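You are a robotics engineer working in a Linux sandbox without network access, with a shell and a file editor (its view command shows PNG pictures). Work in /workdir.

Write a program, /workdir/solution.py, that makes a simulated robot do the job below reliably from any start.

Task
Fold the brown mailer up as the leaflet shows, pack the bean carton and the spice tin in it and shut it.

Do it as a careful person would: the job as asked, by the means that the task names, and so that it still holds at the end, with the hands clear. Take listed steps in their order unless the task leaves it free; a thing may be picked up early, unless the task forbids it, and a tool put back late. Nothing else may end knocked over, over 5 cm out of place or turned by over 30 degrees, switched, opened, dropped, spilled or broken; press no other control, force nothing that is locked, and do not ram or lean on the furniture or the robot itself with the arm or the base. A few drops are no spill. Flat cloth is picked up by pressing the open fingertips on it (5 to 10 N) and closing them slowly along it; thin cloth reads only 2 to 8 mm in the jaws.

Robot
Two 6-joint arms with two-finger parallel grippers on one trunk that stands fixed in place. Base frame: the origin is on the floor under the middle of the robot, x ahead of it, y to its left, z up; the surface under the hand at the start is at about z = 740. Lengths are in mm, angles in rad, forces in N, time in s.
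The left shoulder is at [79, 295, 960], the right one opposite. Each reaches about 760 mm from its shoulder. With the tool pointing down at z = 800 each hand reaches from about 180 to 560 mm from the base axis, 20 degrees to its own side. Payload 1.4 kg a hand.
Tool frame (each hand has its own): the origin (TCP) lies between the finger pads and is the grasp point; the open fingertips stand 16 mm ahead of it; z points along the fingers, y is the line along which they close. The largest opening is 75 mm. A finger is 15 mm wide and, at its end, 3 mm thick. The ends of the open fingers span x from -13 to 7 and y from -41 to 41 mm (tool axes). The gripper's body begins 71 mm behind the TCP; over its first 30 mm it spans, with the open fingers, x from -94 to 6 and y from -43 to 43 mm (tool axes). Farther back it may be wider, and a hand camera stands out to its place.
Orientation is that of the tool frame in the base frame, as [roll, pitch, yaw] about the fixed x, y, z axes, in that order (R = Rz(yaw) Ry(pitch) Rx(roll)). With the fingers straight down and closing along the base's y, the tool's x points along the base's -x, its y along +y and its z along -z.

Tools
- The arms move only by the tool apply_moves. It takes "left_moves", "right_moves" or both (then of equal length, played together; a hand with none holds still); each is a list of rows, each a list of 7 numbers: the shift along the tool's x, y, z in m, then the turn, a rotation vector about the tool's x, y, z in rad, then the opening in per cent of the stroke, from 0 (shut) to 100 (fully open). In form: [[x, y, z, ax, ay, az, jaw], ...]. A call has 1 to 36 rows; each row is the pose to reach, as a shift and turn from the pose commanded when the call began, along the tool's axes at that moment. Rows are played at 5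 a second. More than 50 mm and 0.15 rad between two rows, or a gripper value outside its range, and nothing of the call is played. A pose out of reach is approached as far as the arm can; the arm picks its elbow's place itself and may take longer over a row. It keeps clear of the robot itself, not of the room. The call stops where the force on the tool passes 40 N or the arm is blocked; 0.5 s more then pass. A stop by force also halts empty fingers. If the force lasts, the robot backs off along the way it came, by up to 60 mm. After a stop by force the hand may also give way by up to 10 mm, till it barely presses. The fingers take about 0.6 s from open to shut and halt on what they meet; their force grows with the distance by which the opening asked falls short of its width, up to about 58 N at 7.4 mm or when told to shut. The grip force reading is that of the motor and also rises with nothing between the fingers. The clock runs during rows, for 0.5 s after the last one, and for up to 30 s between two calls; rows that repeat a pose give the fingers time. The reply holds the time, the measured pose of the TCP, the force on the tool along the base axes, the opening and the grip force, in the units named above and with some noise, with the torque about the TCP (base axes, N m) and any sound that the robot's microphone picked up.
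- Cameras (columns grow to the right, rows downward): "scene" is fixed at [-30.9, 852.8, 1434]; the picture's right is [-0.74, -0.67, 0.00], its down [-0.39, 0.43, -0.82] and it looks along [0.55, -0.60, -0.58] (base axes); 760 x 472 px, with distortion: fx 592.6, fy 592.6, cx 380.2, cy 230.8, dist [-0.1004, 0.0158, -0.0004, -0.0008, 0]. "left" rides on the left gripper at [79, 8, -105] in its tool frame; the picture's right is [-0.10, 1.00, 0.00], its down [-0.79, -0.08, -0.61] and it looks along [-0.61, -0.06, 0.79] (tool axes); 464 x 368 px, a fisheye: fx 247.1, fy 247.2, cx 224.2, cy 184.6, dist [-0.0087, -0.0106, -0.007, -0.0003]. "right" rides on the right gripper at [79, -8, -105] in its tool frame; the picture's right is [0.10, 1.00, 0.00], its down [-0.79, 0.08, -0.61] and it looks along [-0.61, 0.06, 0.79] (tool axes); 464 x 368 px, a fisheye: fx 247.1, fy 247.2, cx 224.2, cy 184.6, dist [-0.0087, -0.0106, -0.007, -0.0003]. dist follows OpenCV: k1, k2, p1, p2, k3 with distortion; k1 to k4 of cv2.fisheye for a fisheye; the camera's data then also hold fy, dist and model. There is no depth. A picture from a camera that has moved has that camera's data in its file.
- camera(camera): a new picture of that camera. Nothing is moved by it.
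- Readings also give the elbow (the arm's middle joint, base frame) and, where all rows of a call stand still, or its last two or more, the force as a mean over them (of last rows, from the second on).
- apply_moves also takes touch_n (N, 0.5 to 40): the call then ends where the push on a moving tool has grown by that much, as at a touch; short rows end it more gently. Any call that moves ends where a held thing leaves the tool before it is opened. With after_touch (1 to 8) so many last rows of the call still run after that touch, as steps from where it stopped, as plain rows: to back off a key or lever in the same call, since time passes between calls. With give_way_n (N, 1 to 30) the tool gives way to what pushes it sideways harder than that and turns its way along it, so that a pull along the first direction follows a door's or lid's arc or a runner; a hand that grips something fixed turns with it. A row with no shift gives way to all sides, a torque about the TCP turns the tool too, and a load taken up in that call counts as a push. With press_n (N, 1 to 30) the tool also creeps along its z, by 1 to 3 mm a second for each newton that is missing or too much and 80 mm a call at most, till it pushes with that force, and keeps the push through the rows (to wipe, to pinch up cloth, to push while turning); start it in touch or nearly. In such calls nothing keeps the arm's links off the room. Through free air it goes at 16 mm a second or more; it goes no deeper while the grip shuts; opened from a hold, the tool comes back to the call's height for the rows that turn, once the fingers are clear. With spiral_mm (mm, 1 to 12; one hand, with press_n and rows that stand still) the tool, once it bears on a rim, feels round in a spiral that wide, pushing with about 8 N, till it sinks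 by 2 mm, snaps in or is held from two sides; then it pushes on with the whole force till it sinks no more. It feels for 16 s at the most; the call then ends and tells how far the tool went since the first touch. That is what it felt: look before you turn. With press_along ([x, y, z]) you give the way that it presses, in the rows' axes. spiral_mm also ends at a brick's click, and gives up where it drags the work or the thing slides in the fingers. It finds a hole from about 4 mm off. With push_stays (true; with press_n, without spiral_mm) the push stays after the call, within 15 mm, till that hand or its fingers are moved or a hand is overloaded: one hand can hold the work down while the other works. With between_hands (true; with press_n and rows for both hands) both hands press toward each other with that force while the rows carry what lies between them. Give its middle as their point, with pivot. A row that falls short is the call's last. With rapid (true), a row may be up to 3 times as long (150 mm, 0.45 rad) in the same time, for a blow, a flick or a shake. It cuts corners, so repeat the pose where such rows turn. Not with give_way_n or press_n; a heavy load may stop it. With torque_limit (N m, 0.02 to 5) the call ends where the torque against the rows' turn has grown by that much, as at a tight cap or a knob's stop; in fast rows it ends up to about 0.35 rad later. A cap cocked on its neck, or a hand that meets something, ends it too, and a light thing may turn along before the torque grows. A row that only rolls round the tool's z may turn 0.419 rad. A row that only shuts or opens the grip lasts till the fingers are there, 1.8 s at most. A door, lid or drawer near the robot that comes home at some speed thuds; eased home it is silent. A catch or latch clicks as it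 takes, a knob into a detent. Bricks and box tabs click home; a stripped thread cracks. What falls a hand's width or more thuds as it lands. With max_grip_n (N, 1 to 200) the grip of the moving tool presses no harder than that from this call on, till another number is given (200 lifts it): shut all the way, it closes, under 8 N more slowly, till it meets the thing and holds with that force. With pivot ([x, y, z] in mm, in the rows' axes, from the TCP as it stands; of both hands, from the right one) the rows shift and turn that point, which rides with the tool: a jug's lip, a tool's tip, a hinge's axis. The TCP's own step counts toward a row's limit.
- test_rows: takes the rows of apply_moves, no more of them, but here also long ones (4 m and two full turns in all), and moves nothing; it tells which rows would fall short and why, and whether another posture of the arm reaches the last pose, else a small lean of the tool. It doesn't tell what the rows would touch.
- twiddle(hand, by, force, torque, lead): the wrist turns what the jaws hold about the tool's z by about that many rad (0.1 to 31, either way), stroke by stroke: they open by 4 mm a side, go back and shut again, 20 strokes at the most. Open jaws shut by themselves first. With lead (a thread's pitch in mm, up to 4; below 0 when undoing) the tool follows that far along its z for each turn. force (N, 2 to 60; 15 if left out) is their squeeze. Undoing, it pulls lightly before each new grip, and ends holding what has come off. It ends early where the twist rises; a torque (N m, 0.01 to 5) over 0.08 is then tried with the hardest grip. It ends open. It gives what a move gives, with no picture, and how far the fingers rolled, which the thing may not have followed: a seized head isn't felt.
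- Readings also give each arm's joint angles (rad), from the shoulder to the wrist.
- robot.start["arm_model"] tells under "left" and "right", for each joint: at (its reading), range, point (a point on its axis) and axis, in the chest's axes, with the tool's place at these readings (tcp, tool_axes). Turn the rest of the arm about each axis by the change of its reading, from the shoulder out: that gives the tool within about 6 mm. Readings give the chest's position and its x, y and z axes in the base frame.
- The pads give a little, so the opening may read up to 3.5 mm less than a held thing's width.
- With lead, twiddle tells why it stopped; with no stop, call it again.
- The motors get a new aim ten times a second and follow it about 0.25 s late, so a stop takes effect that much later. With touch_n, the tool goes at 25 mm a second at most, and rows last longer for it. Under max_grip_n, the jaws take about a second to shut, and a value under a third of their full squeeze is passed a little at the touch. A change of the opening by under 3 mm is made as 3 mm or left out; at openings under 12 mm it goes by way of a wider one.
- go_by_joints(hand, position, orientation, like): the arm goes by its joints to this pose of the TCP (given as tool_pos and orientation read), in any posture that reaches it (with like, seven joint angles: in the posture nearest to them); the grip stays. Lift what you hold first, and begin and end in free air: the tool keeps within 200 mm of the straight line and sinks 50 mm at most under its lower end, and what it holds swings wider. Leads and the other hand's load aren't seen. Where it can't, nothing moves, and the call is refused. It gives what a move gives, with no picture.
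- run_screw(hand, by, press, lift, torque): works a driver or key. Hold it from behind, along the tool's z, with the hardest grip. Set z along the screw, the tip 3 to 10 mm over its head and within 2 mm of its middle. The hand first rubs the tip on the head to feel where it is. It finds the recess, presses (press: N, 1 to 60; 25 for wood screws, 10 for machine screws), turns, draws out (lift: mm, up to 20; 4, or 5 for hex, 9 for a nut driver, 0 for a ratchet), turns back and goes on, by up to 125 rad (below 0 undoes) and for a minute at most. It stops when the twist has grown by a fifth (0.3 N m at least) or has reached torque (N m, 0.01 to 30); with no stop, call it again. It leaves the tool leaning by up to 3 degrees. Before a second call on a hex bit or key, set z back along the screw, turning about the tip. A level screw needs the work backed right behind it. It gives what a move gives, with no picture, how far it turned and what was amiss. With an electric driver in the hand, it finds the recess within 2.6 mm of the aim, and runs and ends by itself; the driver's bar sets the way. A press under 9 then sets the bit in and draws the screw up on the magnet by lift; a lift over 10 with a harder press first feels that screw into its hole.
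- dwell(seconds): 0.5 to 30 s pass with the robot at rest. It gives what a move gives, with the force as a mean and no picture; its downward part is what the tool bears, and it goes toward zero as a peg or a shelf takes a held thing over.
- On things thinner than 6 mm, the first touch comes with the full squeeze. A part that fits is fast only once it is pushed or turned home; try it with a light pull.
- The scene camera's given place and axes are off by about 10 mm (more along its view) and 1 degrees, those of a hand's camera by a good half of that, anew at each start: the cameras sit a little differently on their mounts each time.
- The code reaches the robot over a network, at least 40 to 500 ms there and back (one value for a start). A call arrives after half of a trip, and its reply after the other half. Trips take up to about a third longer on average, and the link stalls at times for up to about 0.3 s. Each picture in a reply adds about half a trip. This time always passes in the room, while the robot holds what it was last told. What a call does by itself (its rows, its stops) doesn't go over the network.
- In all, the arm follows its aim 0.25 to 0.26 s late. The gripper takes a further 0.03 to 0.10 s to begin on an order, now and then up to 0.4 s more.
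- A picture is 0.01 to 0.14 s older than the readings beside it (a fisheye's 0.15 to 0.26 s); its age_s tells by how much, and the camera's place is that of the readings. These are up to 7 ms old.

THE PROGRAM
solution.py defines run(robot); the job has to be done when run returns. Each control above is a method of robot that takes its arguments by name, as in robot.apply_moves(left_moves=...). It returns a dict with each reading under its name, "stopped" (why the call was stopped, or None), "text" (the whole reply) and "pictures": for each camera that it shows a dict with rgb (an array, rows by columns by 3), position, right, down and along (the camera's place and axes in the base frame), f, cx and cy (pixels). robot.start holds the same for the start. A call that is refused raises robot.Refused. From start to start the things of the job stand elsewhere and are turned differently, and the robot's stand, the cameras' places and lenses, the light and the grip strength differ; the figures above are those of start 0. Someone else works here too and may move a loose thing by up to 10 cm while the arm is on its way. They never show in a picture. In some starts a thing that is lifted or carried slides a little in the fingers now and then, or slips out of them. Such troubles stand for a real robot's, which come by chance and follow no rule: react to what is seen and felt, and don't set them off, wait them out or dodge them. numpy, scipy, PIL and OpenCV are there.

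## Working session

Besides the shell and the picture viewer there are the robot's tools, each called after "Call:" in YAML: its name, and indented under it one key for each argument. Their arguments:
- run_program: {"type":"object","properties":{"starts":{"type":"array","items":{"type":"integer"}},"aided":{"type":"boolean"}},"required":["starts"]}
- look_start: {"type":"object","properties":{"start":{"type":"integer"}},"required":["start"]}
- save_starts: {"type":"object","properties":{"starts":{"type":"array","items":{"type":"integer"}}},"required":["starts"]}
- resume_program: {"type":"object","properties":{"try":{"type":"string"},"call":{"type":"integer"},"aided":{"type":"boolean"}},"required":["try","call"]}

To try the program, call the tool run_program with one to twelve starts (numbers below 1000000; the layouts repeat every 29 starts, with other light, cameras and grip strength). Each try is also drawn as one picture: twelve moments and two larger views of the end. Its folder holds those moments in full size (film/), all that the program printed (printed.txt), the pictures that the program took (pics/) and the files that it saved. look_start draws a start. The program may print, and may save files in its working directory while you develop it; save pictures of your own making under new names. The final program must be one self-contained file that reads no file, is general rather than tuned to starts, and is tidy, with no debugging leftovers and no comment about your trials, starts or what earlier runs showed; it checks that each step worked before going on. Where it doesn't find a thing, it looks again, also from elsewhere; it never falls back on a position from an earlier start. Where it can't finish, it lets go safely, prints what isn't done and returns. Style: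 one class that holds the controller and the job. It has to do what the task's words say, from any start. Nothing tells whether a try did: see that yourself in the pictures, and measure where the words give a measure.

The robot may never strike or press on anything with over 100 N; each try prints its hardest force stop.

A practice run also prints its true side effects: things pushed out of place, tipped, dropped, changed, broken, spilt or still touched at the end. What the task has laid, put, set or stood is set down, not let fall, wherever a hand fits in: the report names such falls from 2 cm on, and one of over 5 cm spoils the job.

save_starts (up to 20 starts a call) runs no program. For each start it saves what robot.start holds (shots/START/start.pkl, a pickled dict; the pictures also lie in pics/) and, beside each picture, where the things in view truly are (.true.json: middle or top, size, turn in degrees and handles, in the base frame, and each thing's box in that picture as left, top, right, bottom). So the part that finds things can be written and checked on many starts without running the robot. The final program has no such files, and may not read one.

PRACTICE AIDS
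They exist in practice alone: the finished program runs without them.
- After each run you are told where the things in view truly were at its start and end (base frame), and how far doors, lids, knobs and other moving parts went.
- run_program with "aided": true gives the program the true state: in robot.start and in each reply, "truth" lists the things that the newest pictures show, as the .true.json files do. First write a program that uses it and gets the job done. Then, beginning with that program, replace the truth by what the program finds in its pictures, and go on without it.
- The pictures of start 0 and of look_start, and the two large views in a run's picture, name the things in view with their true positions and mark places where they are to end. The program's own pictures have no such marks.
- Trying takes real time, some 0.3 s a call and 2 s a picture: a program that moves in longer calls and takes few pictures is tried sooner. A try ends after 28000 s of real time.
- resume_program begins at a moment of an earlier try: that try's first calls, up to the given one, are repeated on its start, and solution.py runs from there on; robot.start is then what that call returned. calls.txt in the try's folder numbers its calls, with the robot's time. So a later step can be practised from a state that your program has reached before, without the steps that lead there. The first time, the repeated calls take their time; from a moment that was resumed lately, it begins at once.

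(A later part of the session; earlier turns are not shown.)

```bash
cd /workdir; cat src/60_close.py; cat src/70_steps.py
```

```text
    # ---- Packing

    def holding(self, place, grip):
        """The way of the open hand round an item at the place, with its lower fingertip on the table."""
        height = abs(grip[2, 1]) * STROKE / 2
        return Way(place[:3, :3] @ grip, place[:3, 3] + height * UP, np.zeros(3), STROKE)

    def handles(self, item, place, *grips):
        """Whether the hand can take the item from the place with one of the grips."""
        return any(all(self.reaches(item.hand, shifted(self.holding(place, grip), height * UP))
                       for height in (0, 70)) for grip in grips)

    def choose_grip(self, item, tilts):
        """Tool axes in the item's frame with which the hand can take it across its width, or None."""
        grips = (rz(flip) @ rx(lean) @ aim(0, tilt)
                 for lean, tilt, flip in product((0, 8, -8), tilts, (0, 180)))
        return next((grip for grip in grips if self.handles(item, self.places[item], grip)), None)

    def find(self, item, doubted=()):
        """Look for the item if its place is not known; as glare may hide it, each view also counts alone."""
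        area, seen = self.area & (covered(doubted, [footprint(item)]) == 0), []
        for hand, spots in product((item.hand, HANDS[item.hand == 'left']), SEARCH):
            if self.places[item] is None:
                views = self.look_around(hand, spots)
                places = (self.locate(item, some, area) for some in (views, *zip(views)))
                self.places[item] = next((place for place in places if place is not None), None)
                seen = seen[-3:] + views
            if self.places[item] is None and spots is SEARCH[-1]:
                standing = find_on_edge(item, seen, self.top)
                if standing:
                    self.tip_over(hand, *standing)
                    raise Snag(f'the {item.name} had fallen on edge')
        if self.places[item] is None:
            raise Snag(f'the {item.name} is not to be seen')

    def free_top(self, margin):
        """How far each cell of the plan is from the table's edges, and beyond the margin from the box."""
        around = grown(covered([self.box], [PANELS['floor'][3]]), margin)
        return np.minimum(depth_in(around == 0) - depth_in(around), self.table + 10)

    def tip_over(self, hand, place, size):
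        """Push an item that stands on edge over toward free room; the fingertips rise as its face does."""
        def room(frame):
            return least(self.free_top(5), apply(frame, [(0, -45, 0), (0, size[2] + 20, 0)]))

        frame = max(place, nudged(place, 0, 0, 180), key=room)
        track = np.linspace((0, -40, size[2] - 23), (0, size[2] / 2, size[2]), 6)
        ways = self.leaning(hand, apply(frame, track))
        if ways:
            self.jump(hand, shifted(ways[0], 60 * UP))
            self.play({hand: ways}, step=6, hold=2)
            self.let_up(hand, 60)

    def draw_near(self, item):
        """Drag an item that is too far off for a grip nearer; tells whether the fingers get to it."""
        hand, top = item.hand, self.places[item][:3, 3] + item.size[2] * UP
        track = np.linspace(top, top + 70 * unit((self.arms[hand].points[0] - top) * (1, 1, 0)), 3)
        ways = self.leaning(hand, track) if least(self.room, track) > 20 else None
        if ways:
            self.jump(hand, shifted(ways[0], 50 * UP))
            self.land(hand, ways[0])
            self.play({hand: [way._replace(force=-5 * UP) for way in ways]}, step=10)
            self.let_up(hand, 70)
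        return bool(ways)

    def holds(self, item):
        return abs(self.read_gap(item.hand) - item.size[1]) < 7

    def pick(self, item, tilts):
        """Take the item with the fingers at one of the tilts; gives the grip."""
        hand, doubted = item.hand, []
        for _ in range(8):
            searched = self.places[item] is None
            self.find(item, doubted)
            place, grip = self.places[item], self.choose_grip(item, tilts)
            if grip is None:
                doubted += [] if self.draw_near(item) else [place]
                self.places[item] = None
                continue
            above = shifted(self.holding(place, grip), 60 * UP)
            self.jump(hand, above)
            self.play({hand: [above]}, hold=2, max_grip_n=200)
            seen = self.locate(item, [self.view(hand)], grown(covered([place], [footprint(item)]), 120))
            if seen is None:
                if searched and self.grasp(item, self.holding(place, grip)):
                    return grip
                doubted += [place] if searched else []
                self.places[item] = None
                continue
            seen = self.places[item] = nudged(seen, 0, 0, 180 * (seen[:3, 0] @ place[:3, 0] < 0))
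            near = norm(seen[:3, 3] - place[:3, 3]) < 15 and abs(wrap(yaw_of(seen) - yaw_of(place))) < 8
            if near and self.grasp(item, self.holding(seen, grip)):
                return grip
        raise Snag(f'the {item.name} cannot be picked up')

    def grasp(self, item, goal):
        """Come down round the item, making up for what the joints trail by, and lift it a little.

        If the item is not held then, a fingertip may have landed on it, so that height is not kept.
        """
        hand, way, shift = item.hand, goal, self.arms[item.hand].shift
        for height in (42, 33):
            self.play({hand: [shifted(way, height * UP)]}, hold=1)
            way = shifted(way, .8 * (goal.tip - apply(self.tool_pose(hand), TIP)) * (1, 1, 0))
        self.play({hand: [shifted(way, (item.size[2] - 8) * UP)]}, step=6, hold=1)
        if self.read_force(hand)[2] < 9:
            self.land(hand, way)
            self.play({hand: [shifted(way, 3 * UP)]})
            self.play({hand: [shifted(way, 3 * UP)._replace(gap=0)]}, hold=4, max_grip_n=item.squeeze)
            self.play({hand: [shifted(way, 25 * UP)._replace(gap=0)]}, step=8)
            if self.holds(item):
                return True
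            self.play({hand: [shifted(way, 6 * UP)._replace(gap=0), shifted(way, 6 * UP)]}, hold=2)
        self.arms[hand].shift = shift
        self.play({hand: [shifted(way, 60 * UP)]}, max_grip_n=200)
        return False

    def make_sure(self, item):
        if not self.holds(item):
            self.places[item] = None
            raise Snag(f'the {item.name} has slipped from the fingers')

    def set_down(self, item, spot, grip):
        way = self.holding(spot, grip)
        self.play({item.hand: [shifted(way, 25 * UP)._replace(gap=0)]})
        self.make_sure(item)
        self.play({item.hand: [shifted(way, 4 * UP)._replace(gap=0)]}, step=6, hold=1)
        self.play({item.hand: [shifted(way, 4 * UP)]}, hold=3, max_grip_n=200)
        self.play({item.hand: [shifted(way, 70 * UP)]})
        self.places[item] = spot

    def overhang(self, item):
        """How far the held item's middle lies ahead of the fingertips, as the hand's camera sees it."""
        view, grip = self.view(item.hand), aim(0, item.tilt)
        held = inv(pose(grip, 3 * UP - grip @ TIP) @ self.arms[item.hand].mount)
        change, agreed = fit_edges([(likeness(view, item.colour), block(item))],
                                   lambda change: [(view.lens, [held @ twist(change)])],
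                                   vec(10, 1, 3, .08, .1, .02), (40, 24, 12, 6, 4))
        return change[0] if agreed > .25 else 0

    def stow(self, item):
        """Set the item that its hand holds down on the mailer's floor."""
        self.assign(item.hand)
        x, y, yaw = item.berth
        axes = rz(yaw) @ rx(item.lean) @ aim(0, item.tilt)
        tipped = 1 + item.size[1] / 2 * cos_sin(abs(item.lean))[1]
        self.jump(item.hand, self.way(axes, (np.sign(x) * 200, -30, 130)), 60)
        self.make_sure(item)
        x, y, _ = vec(x, y, 0) - rz(yaw)[:, 0] * self.overhang(item)
        tips = [vec(.8 * x, -36, 125), vec(.85 * x, -12, 90), vec(.95 * x, y - 10, 40)]
        above = [self.way(axes, tip) for tip in tips]
        self.work(*above, step=15)
        for tip in np.linspace(tips[-1], (x, y, 10 + tipped), 6):
            self.work(self.way(axes, tip), hold=1)
            self.make_sure(item)
            if self.read_force(item.hand)[2] > 11:
                break
        self.work(self.way(axes, tip - tipped * UP), step=4, hold=1)
        if self.holds(item) and self.tip(item.hand)[2] < 35:
            self.packed.add(item)
        self.let_go(item.size[1] + 8)
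        self.work(*above[::-1], step=15)

    # ---- Shutting

    def outside(self, flap, angle, gap, push=1, off=3.5):
        """A way with the front finger's tip at the outer face of a wing or of the tuck."""
        upright = max(0, cos_sin(angle)[0])
        lean = flap.lean * push * upright
        frame = panel_frames({**self.folds, 'lid': self.folds['lid'] + lean, flap.name: angle})[flap.name]
        lid = rx(90 + max(3, self.folds['lid']) + 9 * upright)
        inset = np.interp(angle, [24, 60, 100, 130], [0, 1, 1, .4]) * flap.inset
        spot = vec(*flap.spot, -off) - (0, inset, 0)
        return self.way(lid @ in_plane(np.interp(angle, [60, 130], flap.slants)),
                        apply(frame, spot) - lid[:, 2] * gap / 2,
                        flap.push * push * (frame[:3, 2] - .7 * (flap is WING) * upright * frame[:3, 0]), gap)

    def pinching(self, flap, angle):
        """A way with one fingertip on the flap, and the other one behind the lid."""
        frames = panel_frames({**self.folds, flap.name: angle})
        x, y, height = apply(inv(frames['lid']) @ frames[flap.name], (*flap.spot, 0))
        return self.way(frames['lid'][:3, :3] @ in_plane(flap.slants[1]),
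                        apply(frames['lid'], (x, y, height / 2)), gap=height + 3)

    def fold_flap(self, flap, target):
        """Sweep a flap of the lid in with one finger, then pinch it toward the lid with both."""
        def sweeping(angle, push, off=3.5):
            return self.outside(flap, angle, np.interp(angle, [30, 80], [0, 62]), push, off)

        rest = max(0, self.folds[('wing', self.mirror[0]) if flap is WING else flap.name])
        clear = sweeping(min(rest, 60), 0, 25 - min(rest, 60) / 5)
        self.jump(self.worker, shifted(clear, -50 * clear.axes[:, 2]))
        self.work(clear, step=15)
        angles = np.r_[min(rest, 96):121:12]
        for pair in np.array_split(angles, (len(angles) + 1) // 2):
            self.work(*[sweeping(a, ramp(a, rest, 18 + 3 * rest)) for a in pair], step=10, hold=1)
        for angle in np.linspace(min(130, target), target, 3):
            self.work(self.pinching(flap, angle), step=5, hold=2)

    def leave_flap(self, flap):
        clear = self.outside(flap, 60, 62, 0, 12)
        self.work(self.outside(flap, 125, 56, .5), hold=2, max_grip_n=200)
        self.work(self.outside(flap, 95, 62, 0), clear, step=12)
        self.work(shifted(clear, -70 * clear.axes[:, 2]))

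    def on_wing(self, lid, x=74, y=203, slant=74):
        """A way with the helping hand astride the lid, or the flat wing at its own side."""
        frame = panel_frames({**self.folds, 'lid': lid})['lid']
        axes = frame[:3, :3] if x < 100 else rx(90 + max(3, lid))
        return self.way(axes @ in_plane(-slant) @ rz(180), apply(frame, (-x, y, 0)), gap=50)

    def to_lid(self):
        return [self.on_wing(self.folds['lid'], *spot) for spot in ((180, 260, 50), (140, 230, 55), ())]

    def clamp_lid(self):
        ways = self.to_lid()
        self.jump(self.helper, ways[0])
        self.help(*ways, hold=1)
        self.help(ways[-1]._replace(gap=0), hold=3, max_grip_n=50)
        if not 1 < self.read_gap(self.helper) < 8:
            raise Snag('the fingers have missed the lid')
        self.pinned = .1

    def unclamp_lid(self):
        ways, self.pinned = self.to_lid(), None
        self.help(ways[-1]._replace(gap=0))
        self.help(ways[-1], hold=2, max_grip_n=200)
        self.help(*ways[::-1])

    def bend_lid(self, target, rest=6):
        """Bend the clamped lid forward, bearing down through it so that the box stays."""
        def bearing(lid):
            force = rx(90 + lid) @ vec(0, -9, np.interp(lid, [rest, target], [0, 3]))
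            return self.on_wing(lid)._replace(gap=0, force=self.box[:3, :3] @ force)

        self.help(*map(bearing, np.linspace(self.folds['lid'], target, 8)), step=8, hold=2)
        self.help(*map(bearing, np.linspace(target, rest, 6)), step=8)
        self.folds['lid'] = rest

    def spreading(self, angle, back=0, push=0):
        """A way with the inner finger at the inner face of the wing's free edge."""
        frames = panel_frames({**self.folds, WING.name: angle})
        axes = aim(120, 68)
        edge = apply(frames[WING.name], (149, 188, 1.5))
        outward = unit(axes[:, 1] * axes[0, 1])
        return self.way(axes, edge + (20 - back) * axes[:, 2] + 25 * outward, push * outward, 50)

    def spread_wings(self, target):
        """Bend both wings outward at once, so that they come to rest square."""
        def both(*poses):
            ways = {}
            for hand, side in zip(HANDS, (-1, 1)):
                self.assign(hand, side)
                ways[hand] = [self.spreading(*p) for p in poses]
            return ways

        for hand, ways in both((45, 60)).items():
            self.jump(hand, ways[0])
        self.play(both((45, 60), (112, 38), (112, 0)), hold=1)
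        for angle in (100, 94, target):
            self.play(both((angle, 0, .5)), step=6, hold=2)
        self.play(both((100, 0), (100, 38), (45, 60)), step=12)
        self.folds.update({('wing', side): 92 for side in SIDES})

    def cornering(self, lid, tuck, ease=0):
        """A way with one fingertip on the tuck, and the other one the ease off the lid's back."""
        frames = panel_frames({**self.folds, 'back': 90, 'lid': lid, 'tuck': tuck})
        axes = rx(90 + max(0, lid - 38)) @ in_plane(42)
        front = apply(frames['tuck'], (20, 294, -2.5))
        gap = (apply(inv(frames['lid']), front)[2] + 1.5) / (axes[:, 1] @ frames['lid'][:3, 2])
        gap = min(STROKE, gap + ease)
        return self.way(axes, front - axes[:, 1] * gap / 2, gap=gap)

    def on_lid(self, lid, push=2):
        """A way with the helping hand's shut fingertips on the lid, near its front edge."""
        frame = panel_frames({**self.folds, 'back': 90, 'lid': lid})['lid']
        axes = rx(90) @ in_plane(-50) @ rz(180)
        return self.way(axes, apply(frame, (-35, 226, -3)), push * frame[:3, 2], 0)

    def touch_lid(self, lid):
        self.jump(self.helper, self.on_lid(lid - 18, 0))
        self.help(self.on_lid(lid - 9, 0), self.on_lid(lid, 0), step=8, hold=1)

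    def lead_tuck(self):
        """Bend the tuck in between two fingertips, by eye, and lower the lid till the tuck is in the box."""
        rest, ease = (self.folds['lid'], self.folds['tuck']), -3
        first = self.cornering(*rest, 25)
        self.jump(self.worker, shifted(first, 25 * UP))
        self.work(first, step=15)
        for angles, slack in zip(np.linspace(rest, (40, TUCKED), 5)[1:], (19, 12, 4, ease)):
            self.work(self.cornering(*angles, slack), step=8, hold=1)
        self.folds.update(lid=40, tuck=TUCKED)
        self.jump(self.helper, self.vantage(self.helper, apply(self.box, (-30, -25, 125)), vec(30, 300, 100)))
        for lid, gain in ((46, .65), (52, .4), (57, .3)):
            self.folds = fit_mailer([self.view(self.helper)], self.box, self.folds, ['lid', 'tuck'])[1]
            ease = np.clip(ease + gain * (self.folds['tuck'] - TUCKED), -18, 3)
            self.work(self.cornering(lid, TUCKED, ease), step=5, hold=1)
        for lid in (62, 67):
            self.work(self.cornering(lid, TUCKED, ease), step=5, hold=1)
        self.folds.update(lid=65, tuck=TUCKED)
        self.touch_lid(66)
        self.play({self.helper: [self.on_lid(74)], self.worker: [self.cornering(69, 100)]}, step=4, hold=2)
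        clear = self.cornering(66, 90)
        self.work(clear, shifted(clear, -70 * clear.axes[:, 2]), step=12)

    def press_lid(self):
        """Press the lid home, unless the tuck meets something, and hold it till its crease has set."""
        for angle, push in ((77, 2), (82, 2), (86, 3), (90, 4)):
            self.help(self.on_lid(angle, push), step=6, hold=1)
            if self.read_force(self.helper)[2] > 20:
                break
        else:
            self.call('dwell', seconds=20)
            self.help(self.on_lid(92, 5), self.on_lid(92, 7), step=3, hold=3)
            self.help(self.on_lid(85, 0), step=4, hold=2)
        self.help(self.on_lid(55, 0), hold=5)

    # ---- The steps of the leaflet

    def off(self, goal):
        """How far the mailer is from the goal, counting a degree as 3 mm."""
        return max(norm(goal[:3, 3] - self.box[:3, 3]), 3 * abs(wrap(yaw_of(goal) - yaw_of(self.box))))

    def laid_out(self):
        return self.off(self.station) < 18 and self.box[0, 3] > STATION - 8

    def lay_out(self):
        """Turn the blank so that its lid points to one hand and its front wall to the other."""
        self.clear_way()
        self.slide(self.station)

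    def start_lid(self):
        self.assign(HANDS[self.side > 0], self.side)
        self.pin(PIN, 0, 35, 18)
        self.pry(across(0), (0, 310.5), (0, -1), (0, 61.7), 7, 1.6, 38, .7)
        self.folds['lid'] = 9
        self.unpin()

    def start_walls(self):
        """Bend the stiff creases of both long walls for the first time."""
        self.assign(HANDS[self.side > 0], self.side)
        flat = self.folds['front'] < 10
        self.pin(PIN, 0, -74 if flat else 35, 16)
        ways = [self.way(across(lean, 22), (0, y, z), gap=0) for lean, y, z in UNDER_LID]
        self.jump(self.worker, ways[0])
        self.work(*ways, step=15)
        if flat:
            self.bend_front(55)
            self.unpin(65)
            self.help(self.way(PIN, (0, 25, 68)))
            self.pinned = self.bear_down(self.helper, self.way(PIN, (0, 35, 3)), 18)
        self.work(*[self.on_wall(1, a, force=np.interp(a, [12, 25], [0, 1]))
                    for a in range(14, 75, 6)], hold=2)
        self.folds.update(front=18, back=32, lid=24)
        self.work(self.on_wall(1, 20, 85, force=0), self.on_wall(1, 15, 150, force=0))
        self.unpin()

    def fold_back_wall(self):
        """Bend the back wall far over; the pin makes way for the lid while the wall is held down."""
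        self.assign(HANDS[self.side > 0], self.side)
        self.pin(PIN, 0, -40, 17)
        self.raise_wall(1)
        push, self.pinned = self.pinned, None
        retreat = [self.way(PIN, (0, y, z)) for y, z in ((-42, 3), (-54, 14), (-98, 14))]
        self.help(*retreat, step=12)
        self.crease_wall(1)
        self.help(*retreat[::-1], retreat[0]._replace(force=-push * UP), step=12)
        self.pinned = push
        self.release_wall(1)
        self.folds.update({('back ear', side): -12 for side in SIDES}, lid=0)
        self.unpin(45)

    def fold_front_wall(self):
        self.assign(HANDS[self.side < 0], self.side)
        self.pin(across(0, 22), 50, 20, 16)
        self.raise_wall(-1)
        self.crease_wall(-1)
        self.release_wall(-1)
        self.folds.update({('front ear', side): -28 for side in SIDES})
        self.unpin(20)

    def move_box(self, hand, side, goal):
        self.assign(hand, side)
        self.stand_by(self.helper)
        self.carry(goal)

    def take_side(self, side):
        """Put the working hand over a side wall and hold the floor down with the other one."""
        self.assign(HANDS[side > 0], side)
        self.pin(along(-10, 27), -37, -8, 20)

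    def fold_ears(self, side):
        self.take_side(side)
        for end, name in ((1, 'back ear'), (-1, 'front ear')):
            if self.folds[name, side] < 75:
                self.fold_ear(end, 170 if end > 0 else 155)
                self.folds[name, side] = 84
        self.unpin(20)

    def start_side_wall(self, side):
        self.take_side(side)
        if not self.rolled(-side):
            for end in WALLS:
                self.draw_upright(end)
        self.pry(along(0, 25), (242, -8), (-1, 0), (103.3, 0), 7, 1.8, 40)
        self.folds.update({('outer', side): 3, ('ridge', side): 12})
        self.unpin(20)

    def rolled(self, side):
        return self.folds['outer', side] > 80 and sum(map(self.folds.get, side_wall(side))) > 250

    def fold_side_wall(self, side):
        self.take_side(side)
        if self.rolled(side):
            self.jump(self.worker, self.way(along(0, 25), (100, -8, 110), gap=36))
            self.work(self.way(along(0, 25), (100, -8, 26)))
        else:
            self.roll_side()
        self.folds.update(dict.fromkeys([*side_wall(side), *ears(side), *WALLS.values()], 89.7))
        self.press_tabs(side)
        self.unpin(20)

    def pack(self, item):
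        self.find(item)
        if self.choose_grip(item, [item.tilt]) is None:
            self.park(item, self.free_top(110))
        self.stand_by(HANDS[item.hand == 'left'])
        grip = self.pick(item, [item.tilt])
        origin, self.places[item] = self.places[item], None
        try:
            self.play({item.hand: [shifted(self.holding(origin, grip), 70 * UP)._replace(gap=0)]})
            self.stow(item)
        except Snag:
            if self.holds(item):
                self.settle(item.hand)
                self.let_up(item.hand, 60)
                self.jump(item.hand, shifted(self.holding(origin, grip), 70 * UP)._replace(gap=0), 60)
                self.set_down(item, origin, grip)
            raise

    def stand_lid_up(self):
        self.assign('left', -1)
        self.clamp_lid()
        self.bend_lid(38)
        self.unclamp_lid()

    def fold_flaps(self):
        """Fold the left wing, and hold the lid by it while the right wing and the tuck are folded."""
        self.assign('left', -1)
        clamp = self.folds['wing', -1] < 60 and self.folds['tuck'] < 45
        if clamp:
            self.clamp_lid()
        self.fold_flap(WING, 160)
        self.work(self.pinching(CLAMP, 158), step=8)
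        self.work(self.pinching(CLAMP, 170)._replace(gap=0), hold=4, max_grip_n=45)
        if self.read_gap('left') < 3.5:
            raise Snag('the fingers have lost the wing')
        self.folds['wing', -1] = 160
        if clamp:
            self.unclamp_lid()
        self.assign('right')
        self.pinned = .1
        for flap, target, rest in ((WING, 162, 100), (TUCK, 126, 68)):
            if self.folds[flap.name] < rest - 13:
                self.fold_flap(flap, target)
                self.leave_flap(flap)
                self.folds[flap.name] = rest
        self.pinned = None
        self.stand_by('right')
        self.assign('left', -1)
        self.leave_flap(WING)
        self.folds['wing', -1] = 100

    def shut(self):
        self.stand_by('left')
        self.assign('right')
        if self.folds['lid'] < 60 or self.folds['lid'] + self.folds['tuck'] < 150:
            self.lead_tuck()
        else:
            self.touch_lid(self.folds['lid'] - 3)
        self.press_lid()
        self.folds.update(lid=90, tuck=90)

    def steps(self):
        """The steps, each with whether it is done, what does it and the hinges that it bends."""
        folds = self.folds
        walls, wings = list(WALLS.values()), [('wing', side) for side in SIDES]
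        top = ['lid', 'tuck', *wings]
        sided = any(folds['outer', side] > 45 for side in SIDES)
        upright = {wall: sided or folds[wall] > (
            68 if self.off(self.station) > 100 else 84 - 4 * self.tries[f'raise the {wall} wall'])
            for wall in WALLS.values()}
        started = all(upright.values()) or (folds['front'] > 9 and folds['back'] > 19) or folds['back'] > 60
        lifted = started or self.height('tuck') > 14
        closed = folds['lid'] > SUNK
        flapped = folds['tuck'] > 55 and min(map(folds.get, wings)) > 80
        steps = [
            Step('lay the blank out', lifted or self.laid_out(), self.lay_out, []),
            Step('lift the lid', lifted, self.start_lid, ['lid']),
            Step('start the long walls', started, self.start_walls, [*walls, 'lid']),
            Step('raise the back wall', upright['back'], self.fold_back_wall, [*walls, 'lid']),
            Step('raise the front wall', upright['front'], self.fold_front_wall, walls),
            Step('turn the mailer', sided or self.off(self.bench) < 18,
                 partial(self.move_box, HANDS[self.side > 0], self.side, self.bench), walls)]
        steps += [Step(f'fold the {HANDS[side > 0]} ears in', min(map(folds.get, ears(side))) > 68,
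                       partial(self.fold_ears, side), walls + ears(side)) for side in SIDES]
        for side in SIDES[::-1]:
            steps += [Step(f'lift the {HANDS[side > 0]} wall',
                           folds['outer', side] > 30 or self.height(('inner', side)) > 13,
                           partial(self.start_side_wall, side), side_wall(side)[:2]),
                      Step(f'roll the {HANDS[side > 0]} wall in', self.rolled(side) and self.tabs[side] > 0,
                           partial(self.fold_side_wall, side), walls + ears(side) + side_wall(side))]
        steps.append(Step('set the box straight', closed or self.off(BERTH) < (35 if self.packed else 16),
                          partial(self.move_box, 'right', 1, BERTH), ['lid']))
        steps += [Step(f'pack the {item.name}', item in self.packed, partial(self.pack, item), ['lid'])
                  for item in ITEMS]
        return steps + [
            Step('stand the lid up', folds['lid'] > 0 or folds['wing', 1] > 20, self.stand_lid_up, ['lid']),
            Step('fold the flaps of the lid', closed or flapped, self.fold_flaps, top),
            Step('set the wings square', closed or max(map(folds.get, wings)) < 96,
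                 partial(self.spread_wings, 88), top),
            Step('shut the lid', folds['lid'] > 86.5, self.shut, top)]

    def attempt(self, act, *arguments):
        """Try something; if it goes wrong, say so and get the hands free."""
        try:
            act(*arguments)
        except (Snag, self.robot.Refused) as snag:
            print(f'Trouble: {snag}')
            self.withdraw()
            return False
        return True

    def advance(self, step):
        """Do the step, and look at what has come of it."""
        self.tries[step.name] += 1
        self.attempt(step.act)
        return any(self.attempt(self.inspect, step.hinges) for _ in range(3))

    def undone(self):
        return [step for step in self.steps() if not step.done]

    def run(self):
        if not any(self.attempt(self.survey) for _ in range(2)):
            print('Nothing is done: the blank has not been found.')
            return
        while self.undone():
            step = self.undone()[0]
            if self.tries[step.name] >= TRIES or not self.advance(step):
                print('Not done: ' + ', '.join(step.name for step in self.undone()) + '.')
                break
        for hand in HANDS:
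            self.attempt(self.stand_by, hand)


def run(robot):
    Packer(robot).run()
```

```bash
cd /workdir; cat src/40_look.py; cat src/45_plan.py; cat dev/sev.py; echo ------; cat dev/sneg.py; echo -----; cat dev/stand.py; cat mk.sh; cat tmp/job.py
```

```text
    # ---- Looking

    def view(self, hand):
        """A picture from the hand at rest."""
        self.call('dwell', seconds=.5)
        return self.develop(SimpleNamespace(hand=hand, rgb=self.picture(hand)['rgb'],
                                            q=self.read_joints(hand), gap=self.read_gap(hand)))

    def develop(self, view):
        """Give the view its camera's pose and its colours, as far as the hand is known."""
        arm = self.arms[view.hand]
        view.lens, view.camera = arm.lens, camera_at(arm, view.q)
        view.hidden = hand_mask(view.rgb.shape[:2], arm.lens, arm.mount, view.gap)
        view.tones = tones(view.rgb) - arm.grey[:, None, None]
        return view

    def calibrate(self, views):
        """Learn from views of the flat blank where it lies and where the hands truly are."""
        def arms_with(change):
            return {hand: corrected(self.arms[hand], own)
                    for hand, own in zip(HANDS, np.split(change[3:], 2))}

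        def arrange(change):
            arms, blank = arms_with(change), nudged(box, *change[:3]) @ pose(origin=1.5 * UP)
            return ([(arm.lens, [inv(arm.mount)]) for arm in arms.values()]
                    + [(arms[view.hand].lens, [inv(camera_at(arms[view.hand], view.q)) @ blank])
                       for view in views])

        sights = []
        for hand, arm in self.arms.items():
            own = [view for view in views if view.hand == hand]
            sights.append(finger_sight(own))
            change, _ = fit_edges(sights[-1:], lambda change: [(arm.lens, [inv(twist(change) @ arm.mount)])],
                                  MOUNT_SPREAD, (28, 14, 7, 3))
            arm.mount = twist(change) @ arm.mount
            arm.grey = arm.grey + table_tone([self.develop(view) for view in own])
        views = [self.develop(view) for view in views]
        box, _ = best_poses(plan_scores(plan_evidence(views, 'brown'), BLANK))[0]
        sights += [(likeness(view, 'brown'), MAILER) for view in views]
        change, agreed = fit_edges(sights, arrange, np.r_[30, 30, 6, ARM_SPREAD, ARM_SPREAD],
                                   (36, 24, 16, 10, 6, 3, 3))
        self.box, self.arms = nudged(box, *change[:3]), arms_with(change)
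        return agreed

    def look_around(self, hand, spots):
        """Views from spots that are given for the left hand."""
        side, views = 1 if hand == 'left' else -1, []
        for x, y, z, azimuth, tilt in spots:
            self.jump(hand, Way(aim(side * azimuth, tilt), vec(x, side * y, z), np.zeros(3), None))
            views.append(self.view(hand))
        self.stand_by(hand)
        return views

    def stand_by(self, hand):
        self.jump(hand, Way(aim(0, 0), vec(310, 330 if hand == 'left' else -330, 940), np.zeros(3), None))

    def survey(self):
        """Find the blank, the table's free top and the items."""
        self.stand_by('right')
        for _ in range(3):
            arms = deepcopy(self.arms)
            views = [view for hand in HANDS for view in self.look_around(hand, SURVEY)]
            if self.calibrate(views) > .6:
                break
            for hand in HANDS:
                self.arms[hand] = arms[hand]
                self.arms[hand].told = self.read_pose(hand)
        else:
            raise Snag('the blank is not to be seen')
        for hand in HANDS:
            self.settle(hand)
        self.map_table([self.develop(view) for view in views])
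        self.choose_places()

    def map_table(self, views):
        """Find the items, and chart how far the table's edges and the furniture are."""
        table, self.edge = bare_table(views, covered([self.box], BLANK))
        ahead = PLAN[..., 0] - self.edge
        self.area = self.top = grown(table, 130) & (ahead > -20)
        for item in ITEMS:
            self.places[item] = self.locate(item, views, self.area)
            if self.places[item] is not None:
                table = table | grown(covered([self.places[item]], [footprint(item)]), 45)
        holes = cv2.connectedComponents(np.uint8(table == 0))[1]
        table = table | (np.bincount(holes.ravel())[holes] < 1200)
        self.table, self.top = depth_in(table & (ahead > 0)), grown(table, 35)
        self.room = depth_in(table | (ahead < 70)) - depth_in((table == 0) & (ahead >= 70))

    def locate(self, item, views, area):
        """Where the item lies on this area, or None; its colour alone counts only on the table's top."""
        place = find_print(views, area) if item == CARTON else None
        return find_block(item, views, area & self.top) if place is None else place

    def vantage(self, hand, target, offset):
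        """A way from which the camera, about the offset from the target, has it in clear view."""
        arm = self.arms[hand]
        for drop, share in product((0, 30, 60), np.linspace(0, 1, 9)):
            spot = target + offset - drop * UP
            spot = spot + share * (vec(310, arm.points[0, 1], spot[2]) - spot)
            ray = target - spot
            axes = aim(np.degrees(np.arctan2(ray[1], ray[0])),
                       np.degrees(np.arctan2(norm(ray[:2]), -ray[2])) - 16)
            way = Way(axes, spot + axes @ (TIP - arm.mount[:3, 3]), np.zeros(3), STROKE)
            if self.reaches(hand, way, .12):
                return way
        raise Snag('there is no place to look from')

    def view_mailer(self):
        """Views of the whole mailer from both sides."""
        points = apply(self.box, placed(MAILER, list(panel_frames(self.folds).values())))
        middle, views = (points.min(0) + points.max(0)) / 2, []
        for hand, side in zip(HANDS, SIDES):
            self.stand_by(HANDS[side > 0])
            for x, y, z in ((-170, 90, 360), (-100, 260, 375)):
                offset = vec(max(x, 250 - middle[0]), side * y, TABLE + z - middle[2])
                self.jump(hand, self.vantage(hand, middle, offset))
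                self.play({hand: [shifted(self.arms[hand].way, self.arms[hand].shift)]}, hold=1)
                views.append(self.view(hand))
        return views

    def inspect(self, hinges):
        """See where the mailer is, how these hinges stand and what lies in it."""
        for _ in range(2):
            expected, views = self.box, self.view_mailer()
            box, folds, agreed = fit_mailer(views, self.box, self.folds, hinges)
            if agreed < .35:
                box, folds, agreed = fit_mailer(views, self.box, self.folds, HINGES)
            if agreed < .25:
                raise Snag('the mailer is not to be made out')
            self.box, self.folds = box, folds
            if self.off(expected) < 60:
                break
        for side in filter(self.rolled, SIDES):
            self.folds.update(dict.fromkeys([*side_wall(side), *ears(side), *WALLS.values()], 89.7))
        for (item, colour, size), view in product(SIGNS, views):
            if self.places[item] is None and self.rolled(1) and shown_inside(colour, view, self.box) > size:
                self.packed.add(item)

    def height(self, name):
        """How high the far edge of a panel stands above the table."""
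        outline = solid(PANELS[name][3])
        far = outline[norm(np.cross(outline - PANELS[name][1], PANELS[name][2]), axis=1).argmax()]
        return apply(panel_frames(self.folds)[name], far)[2] - 1.5

    # ---- Making room

    def crowding(self, frames, points, margin=20):
        """How much the points come too near to the furniture as they ride through the frames."""
        return np.mean([max(0, margin - least(self.room, apply(frame, points))) for frame in frames])

    def route(self, start, goal, points):
        """Poses from the start to the goal, bowed aside as far as the furniture asks."""
        frames = between(start, goal)
        shares = np.sin(np.linspace(0, np.pi, len(frames)))
        routes = [[nudged(frame, *bow * share, 0) for frame, share in zip(frames, shares)] for bow in BOWS]
        costs = [self.crowding(route, points) + norm(bow) / 50 for route, bow in zip(routes, BOWS)]
        return routes[np.argmin(costs)]

    def choose_places(self):
        """Choose the station for the long walls, with the lid to one side, and the bench for the rest."""
        def station(side, shift):
            return flat_pose(STATION, shift - 40 * side, -90 - 90 * side)

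        def cost(choice):
            side, shift = choice
            goal = station(*choice)
            return (self.crowding([goal], MAILER.points) + abs(shift) / 7
                    + abs(wrap(yaw_of(goal) - yaw_of(self.box))) / 3 - 8 * side)

        choice = min(product((1, -1), range(-90, 91, 15)), key=cost)
        self.side, self.station = choice[0], station(*choice)
        reach = sampled(SIDE_ROOM + mirrored(SIDE_ROOM))
        self.bench = nudged(BENCH, *min(
            product((0, -5), range(-90, 91, 30), (-3, 0, 3)), key=lambda change:
            self.crowding([nudged(BENCH, *change)], reach, 10) + norm(change * vec(.3, .1, .5))))

    def clear_way(self):
        """Move the items to where neither the mailer nor the hands will sweep."""
        walls = placed(MAILER, list(panel_frames({**self.folds, 'front': 80, 'back': 80}).values()))
        swept = (covered(self.route(self.box, self.station, MAILER.points), [hull(MAILER.points)])
                 | covered(self.route(self.station, self.bench, walls), [hull(walls)])
                 | covered([self.station], [WALL_ROOM * vec(self.side, 1)])
                 | covered([self.bench], [SIDE_ROOM + mirrored(SIDE_ROOM)]))
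        free = np.minimum(depth_in(swept == 0) - depth_in(swept), self.table + 10)
        for item in ITEMS:
            self.find(item)
            if least(free, apply(self.places[item], sampled(footprint(item)))) < 22:
                self.park(item, free)

    def park(self, item, free):
        """Move the item to a near spot that lies deep in the free field and suits the hand."""
        grip = self.pick(item, (12, 22, 0, 35, -12, -24))
        place, rim = self.places[item], sampled(footprint(item), 15)
        changes = np.array(list(product(*[range(-300, 301, 20)] * 2, range(-90, 91, 30))))
        costs = [norm(change * vec(.06, .06, .03)) - min(40, least(free, apply(nudged(place, *change), rim)))
                 for change in changes]
        spots = (nudged(place, *changes[index]) for index in np.argsort(costs))
        spot = next((spot for spot in spots if self.handles(item, spot, grip)
                     and self.handles(item, spot, aim(0, item.tilt), aim(180, item.tilt))), place)
        self.set_down(item, spot, grip)

    def plan_slide(self, frames):
        """Both hands' ways from two spots on the blank, through as many of the frames as can be."""
        def strain(tracks):
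            reaches = [norm((track - self.arms[hand].points[0])[:, :2], axis=1)
                       for hand, track in zip(HANDS, tracks)]
            return np.abs(np.array(reaches) - 380).max() - norm(tracks[0][0] - tracks[1][0]) / 3

        for count in sorted({max(2, round(share * len(frames))) for share in (1, .7, .5, .3)})[::-1]:
            tracks = [np.array([apply(frame, spot) for frame in frames[:count]]) for spot in SPOTS]
            tracks = [track for track in tracks
                      if track[:, 0].min() > self.edge + 15 and least(self.room, track) > 60]
            for pair in sorted(permutations(tracks, 2), key=strain):
                if norm(pair[0][0] - pair[1][0]) > 170 and (pair[0] - pair[1])[:, 1].min() > 70:
                    ways = {hand: self.leaning(hand, track) for hand, track in zip(HANDS, pair)}
                    if all(ways.values()) and min(map(self.apart, *ways.values())) > 20:
                        return frames[count - 1], ways
        raise Snag('the fingers find no hold on the blank')

    def leaning(self, hand, track):
        """Ways along the track, with the fingers as steep as the reach allows, or None."""
        reach = norm((track - self.arms[hand].points[0])[:, :2], axis=1)
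        for azimuth in (35, 15, 55, 75):
            ways = [Way(aim(azimuth if hand == 'right' else -azimuth, tilt), tip, np.zeros(3), 0)
                    for tip, tilt in zip(track, np.interp(reach, [440, 570], [9, 30]))]
            if all(self.reaches(hand, way) for way in
                   (shifted(ways[0], 60 * UP), shifted(ways[-1], 60 * UP), ways[-1], *ways[::3])):
                return ways

    def apart(self, *ways):
        """How near the arms come to each other with the hands at these ways."""
        (left, sizes), (right, radii) = (balls(self.arms[hand], inverse(self.arms[hand], way), 0)
                                         for hand, way in zip(HANDS, ways))
        return (cdist(left, right) - sizes[:, None] - radii).min()
import sys; sys.path.insert(0,'/workdir/dev')
from harness import *
import harness,compat
def load(d,last=12):
    d,n=d.split(':')
    d=glob.glob('/workdir/runs/%s'%d)[0]; S=pickle.load(open(d+'/shots.pkl','rb')); ST=pickle.load(open(d+'/states.pkl','rb'))
    S=[x for x in S if x['cam']!='scene' and x['n']>int(n)][:last]
    s=Packer.__new__(Packer); s.__dict__.update(compat.loads(S[-1]['state'],harness)); s.table,s.room=ST['maps']; s.top=grown(s.table,35); s.area=s.room>-130
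    V=[]
    for x in S:
        r=compat.loads(x['state'],harness)['reply']; h=x['cam']
        V.append(s.develop(SimpleNamespace(hand=h,rgb=x['pic']['rgb'],q=np.array(r[h+'_joint angles'])[JOINTS],gap=r[h+'_finger_gap'])))
    return s,V,S[-1]['truth']
def stances(item):
    length, width, height = item.size
    return [item]+[item._replace(size=size, corner=.5) for size in ((length, height, width), (width, height, length))]
def cands(item,views,area):
    def arrange(change):
        return [(view.lens, [inv(view.camera) @ nudged(place, *change)]) for view in views]
    evidence = np.min([plan_evidence(views, item.colour, share*item.size[2]) for share in (.15,.5,.85)],0)
    sights = [(likeness(view, item.colour), block(item)) for view in views]
    for place, score in best_poses(plan_scores(np.where(area,evidence,-1), [footprint(item)])):
        change, agreed = fit_edges(sights, arrange, vec(10, 10, 10), (12, 8, 4, 3))
        yield score,agreed,nudged(place,*change)
if __name__=='__main__':
  import time
  for d in sys.argv[1:]:
    s,V,T=load(d)
    for it in ITEMS:
        t=T[it.name]; c=apply(s.toff,t['centre']); print(d,it.name,c,t.get('foot_top_z'))
        for name,views in (('own3',[v for v in V[:6] if v.hand==it.hand]),('own6',[v for v in V if v.hand==it.hand]),('2nd3',[v for v in V[6:] if v.hand==it.hand])):
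            t0=time.time()
            print('  ',name,' | '.join(' '.join('%.2f/%.2f@%.0f'%(a,b,norm((p[:3,3]-c)[:2])) for a,b,p in list(cands(st,views,s.top))[:2]) for st in stances(it)),'%.0fs'%(time.time()-t0), find_print(views,s.area) is not None if it==CARTON else '')
------
from sev import *
def one(d):
    try: S=pickle.load(open(d,'rb')); ST=pickle.load(open(d.replace('shots','states'),'rb'))
    except Exception: return
    if len(S)<20 or S[0]['n']>10: return
    def mkview(s,x):
        r=compat.loads(x['state'],harness)['reply']; h=x['cam']
        return s.develop(SimpleNamespace(hand=h,rgb=x['pic']['rgb'],q=np.array(r[h+'_joint angles'])[JOINTS],gap=r[h+'_finger_gap']))
    n=min(k for k in ST if k!='maps' and k>S[17]['n'] and 'toff' in compat.loads(ST[k],harness))
    s=Packer.__new__(Packer); s.__dict__.update(compat.loads(ST[n],harness))
    V=[mkview(s,x) for x in S[:18]]; s.map_table(V); o=d.split('/')[-2]
    for it in ITEMS:
        t=S[17]['truth'].get(it.name)
        if not t: continue
        c=apply(s.toff,t['centre']); k=9*(it.hand=='right'); views=[V[k],V[k+1],V[k+8]]
        R=[[(a+b if min(a,b)>.33 else 0,norm((p[:3,3]-c)[:2])) for a,b,p in cands(st,views,s.top)] for st in stances(it)]
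        o+=' | %s near '%it.name[-3:]+' '.join('%.2f'%max([v for v,e in r if e<70]+[0]) for r in R)+' far '+' '.join('%.2f'%max([v for v,e in r if e>=70]+[0]) for r in R)
    return o
if __name__=='__main__':
    import multiprocessing as mp
    cv2.setNumThreads(1)
    for r in mp.Pool(2).map(one,sorted(glob.glob('/workdir/runs/1[3-5]*_*/shots.pkl'))[-50:]):
        if r: print(r)
-----
"""dev only: stand an item on its end, or on its long side"""
from harness import *
def stand(s,item,side,spots):
    h=item.hand
    grip=s.pick(item,(44,40,36)); place=s.places[item]
    tilt=np.degrees(np.arccos(-grip[2,2])); print('tilt',tilt)
    s.play({h:[shifted(s.holding(place,grip),90*UP)._replace(gap=0)]})
    for x,y in spots:
        for az in np.random.RandomState(int(abs(place[0,3]))).permutation(np.arange(0,360,20)):
            w=Way(aim(az,tilt-90),vec(x,y,TABLE+item.size[0]/2),np.zeros(3),0)
            if all(s.reaches(h,shifted(w,z*UP),.1) for z in (0,60)) and s.reaches(h,shifted(w,-70*w.axes[:,2]),.1): break
        else: continue
        break
    else: raise Snag('no way')
    w=shifted(w,6*rz(az)[:,0])
    s.jump(h,shifted(w,60*UP),60); s.make_sure(item)
    for z in range(20,-16,-3):
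        s.play({h:[shifted(w,z*UP)]},step=6,hold=1)
        if s.read_force(h)[2]>6: break
    w=shifted(w,(z+2)*UP); s.play({h:[w._replace(gap=75)]},hold=3,max_grip_n=200); s.play({h:[shifted(w,-70*w.axes[:,2])._replace(gap=75)]},step=12)
    s.places[item]=None; s.pic('scene'); t=s.truth[item.name]; print(t)
    if side:
        d=rz(az)[:,1]; top=vec(*t['centre'][:2],TABLE+item.size[0]-12)
        if d@(vec(430,0,0)-top)>0: d=-d
        ways=s.leaning(h,np.linspace(top-55*d,top+.35*item.size[1]*d,3))
        s.jump(h,shifted(ways[0],50*UP)); s.play({h:ways},step=5,hold=3); s.let_up(h,70); s.pic('scene'); print(s.truth[item.name])
    s.stand_by(h)
def to_side(s,item,place):
    """arc push on an item that stands on end, across its width, toward the robot"""
    h=item.hand; L,W,H=item.size; c=place[:3,3]; d=place[:3,0]
    if d@(vec(300,c[1]*.8,TABLE)-c)<0: d=-d
    p=c-(W/2+1)*d+(L-22)*UP; piv=c+W/2*d
    track=np.array([p-25*d]+[apply(hinged(piv,np.cross(UP,d),a),p)+a/4*UP for a in range(0,46,5)])
    ways=s.leaning(h,track)
    if not ways: raise Snag('no reach')
    s.jump(h,shifted(ways[0],60*UP)); s.play({h:ways},step=5,hold=3); s.let_up(h,70); s.pic('scene'); print(s.truth[item.name])
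    s.stand_by(h)
def stand2(s,item,spots,side):
    stand(s,item,False,spots)
    if side:
        V=[v for sp in SEARCH for v in s.look_around(item.hand,sp)]
        r=find_on_edge(item,V,s.top); print('on edge',r and (r[0][:2,3],r[1]))
        to_side(s,item,r[0])
#!/bin/bash
# usage: mk.sh RUN CALL  -> solution.py from tmp/job.py
cd /workdir
(echo "import sys; sys.path.insert(0,'/workdir/dev')"; echo "from harness import *"; cat tmp/job.py; echo "def run(robot): guard(resume(robot,'$1',$2),job)") > solution.py
def job(s):
    resync(s)
    s.inspect(['lid','tuck',('wing',1),('wing',-1)])
    s.do(most=2)
```

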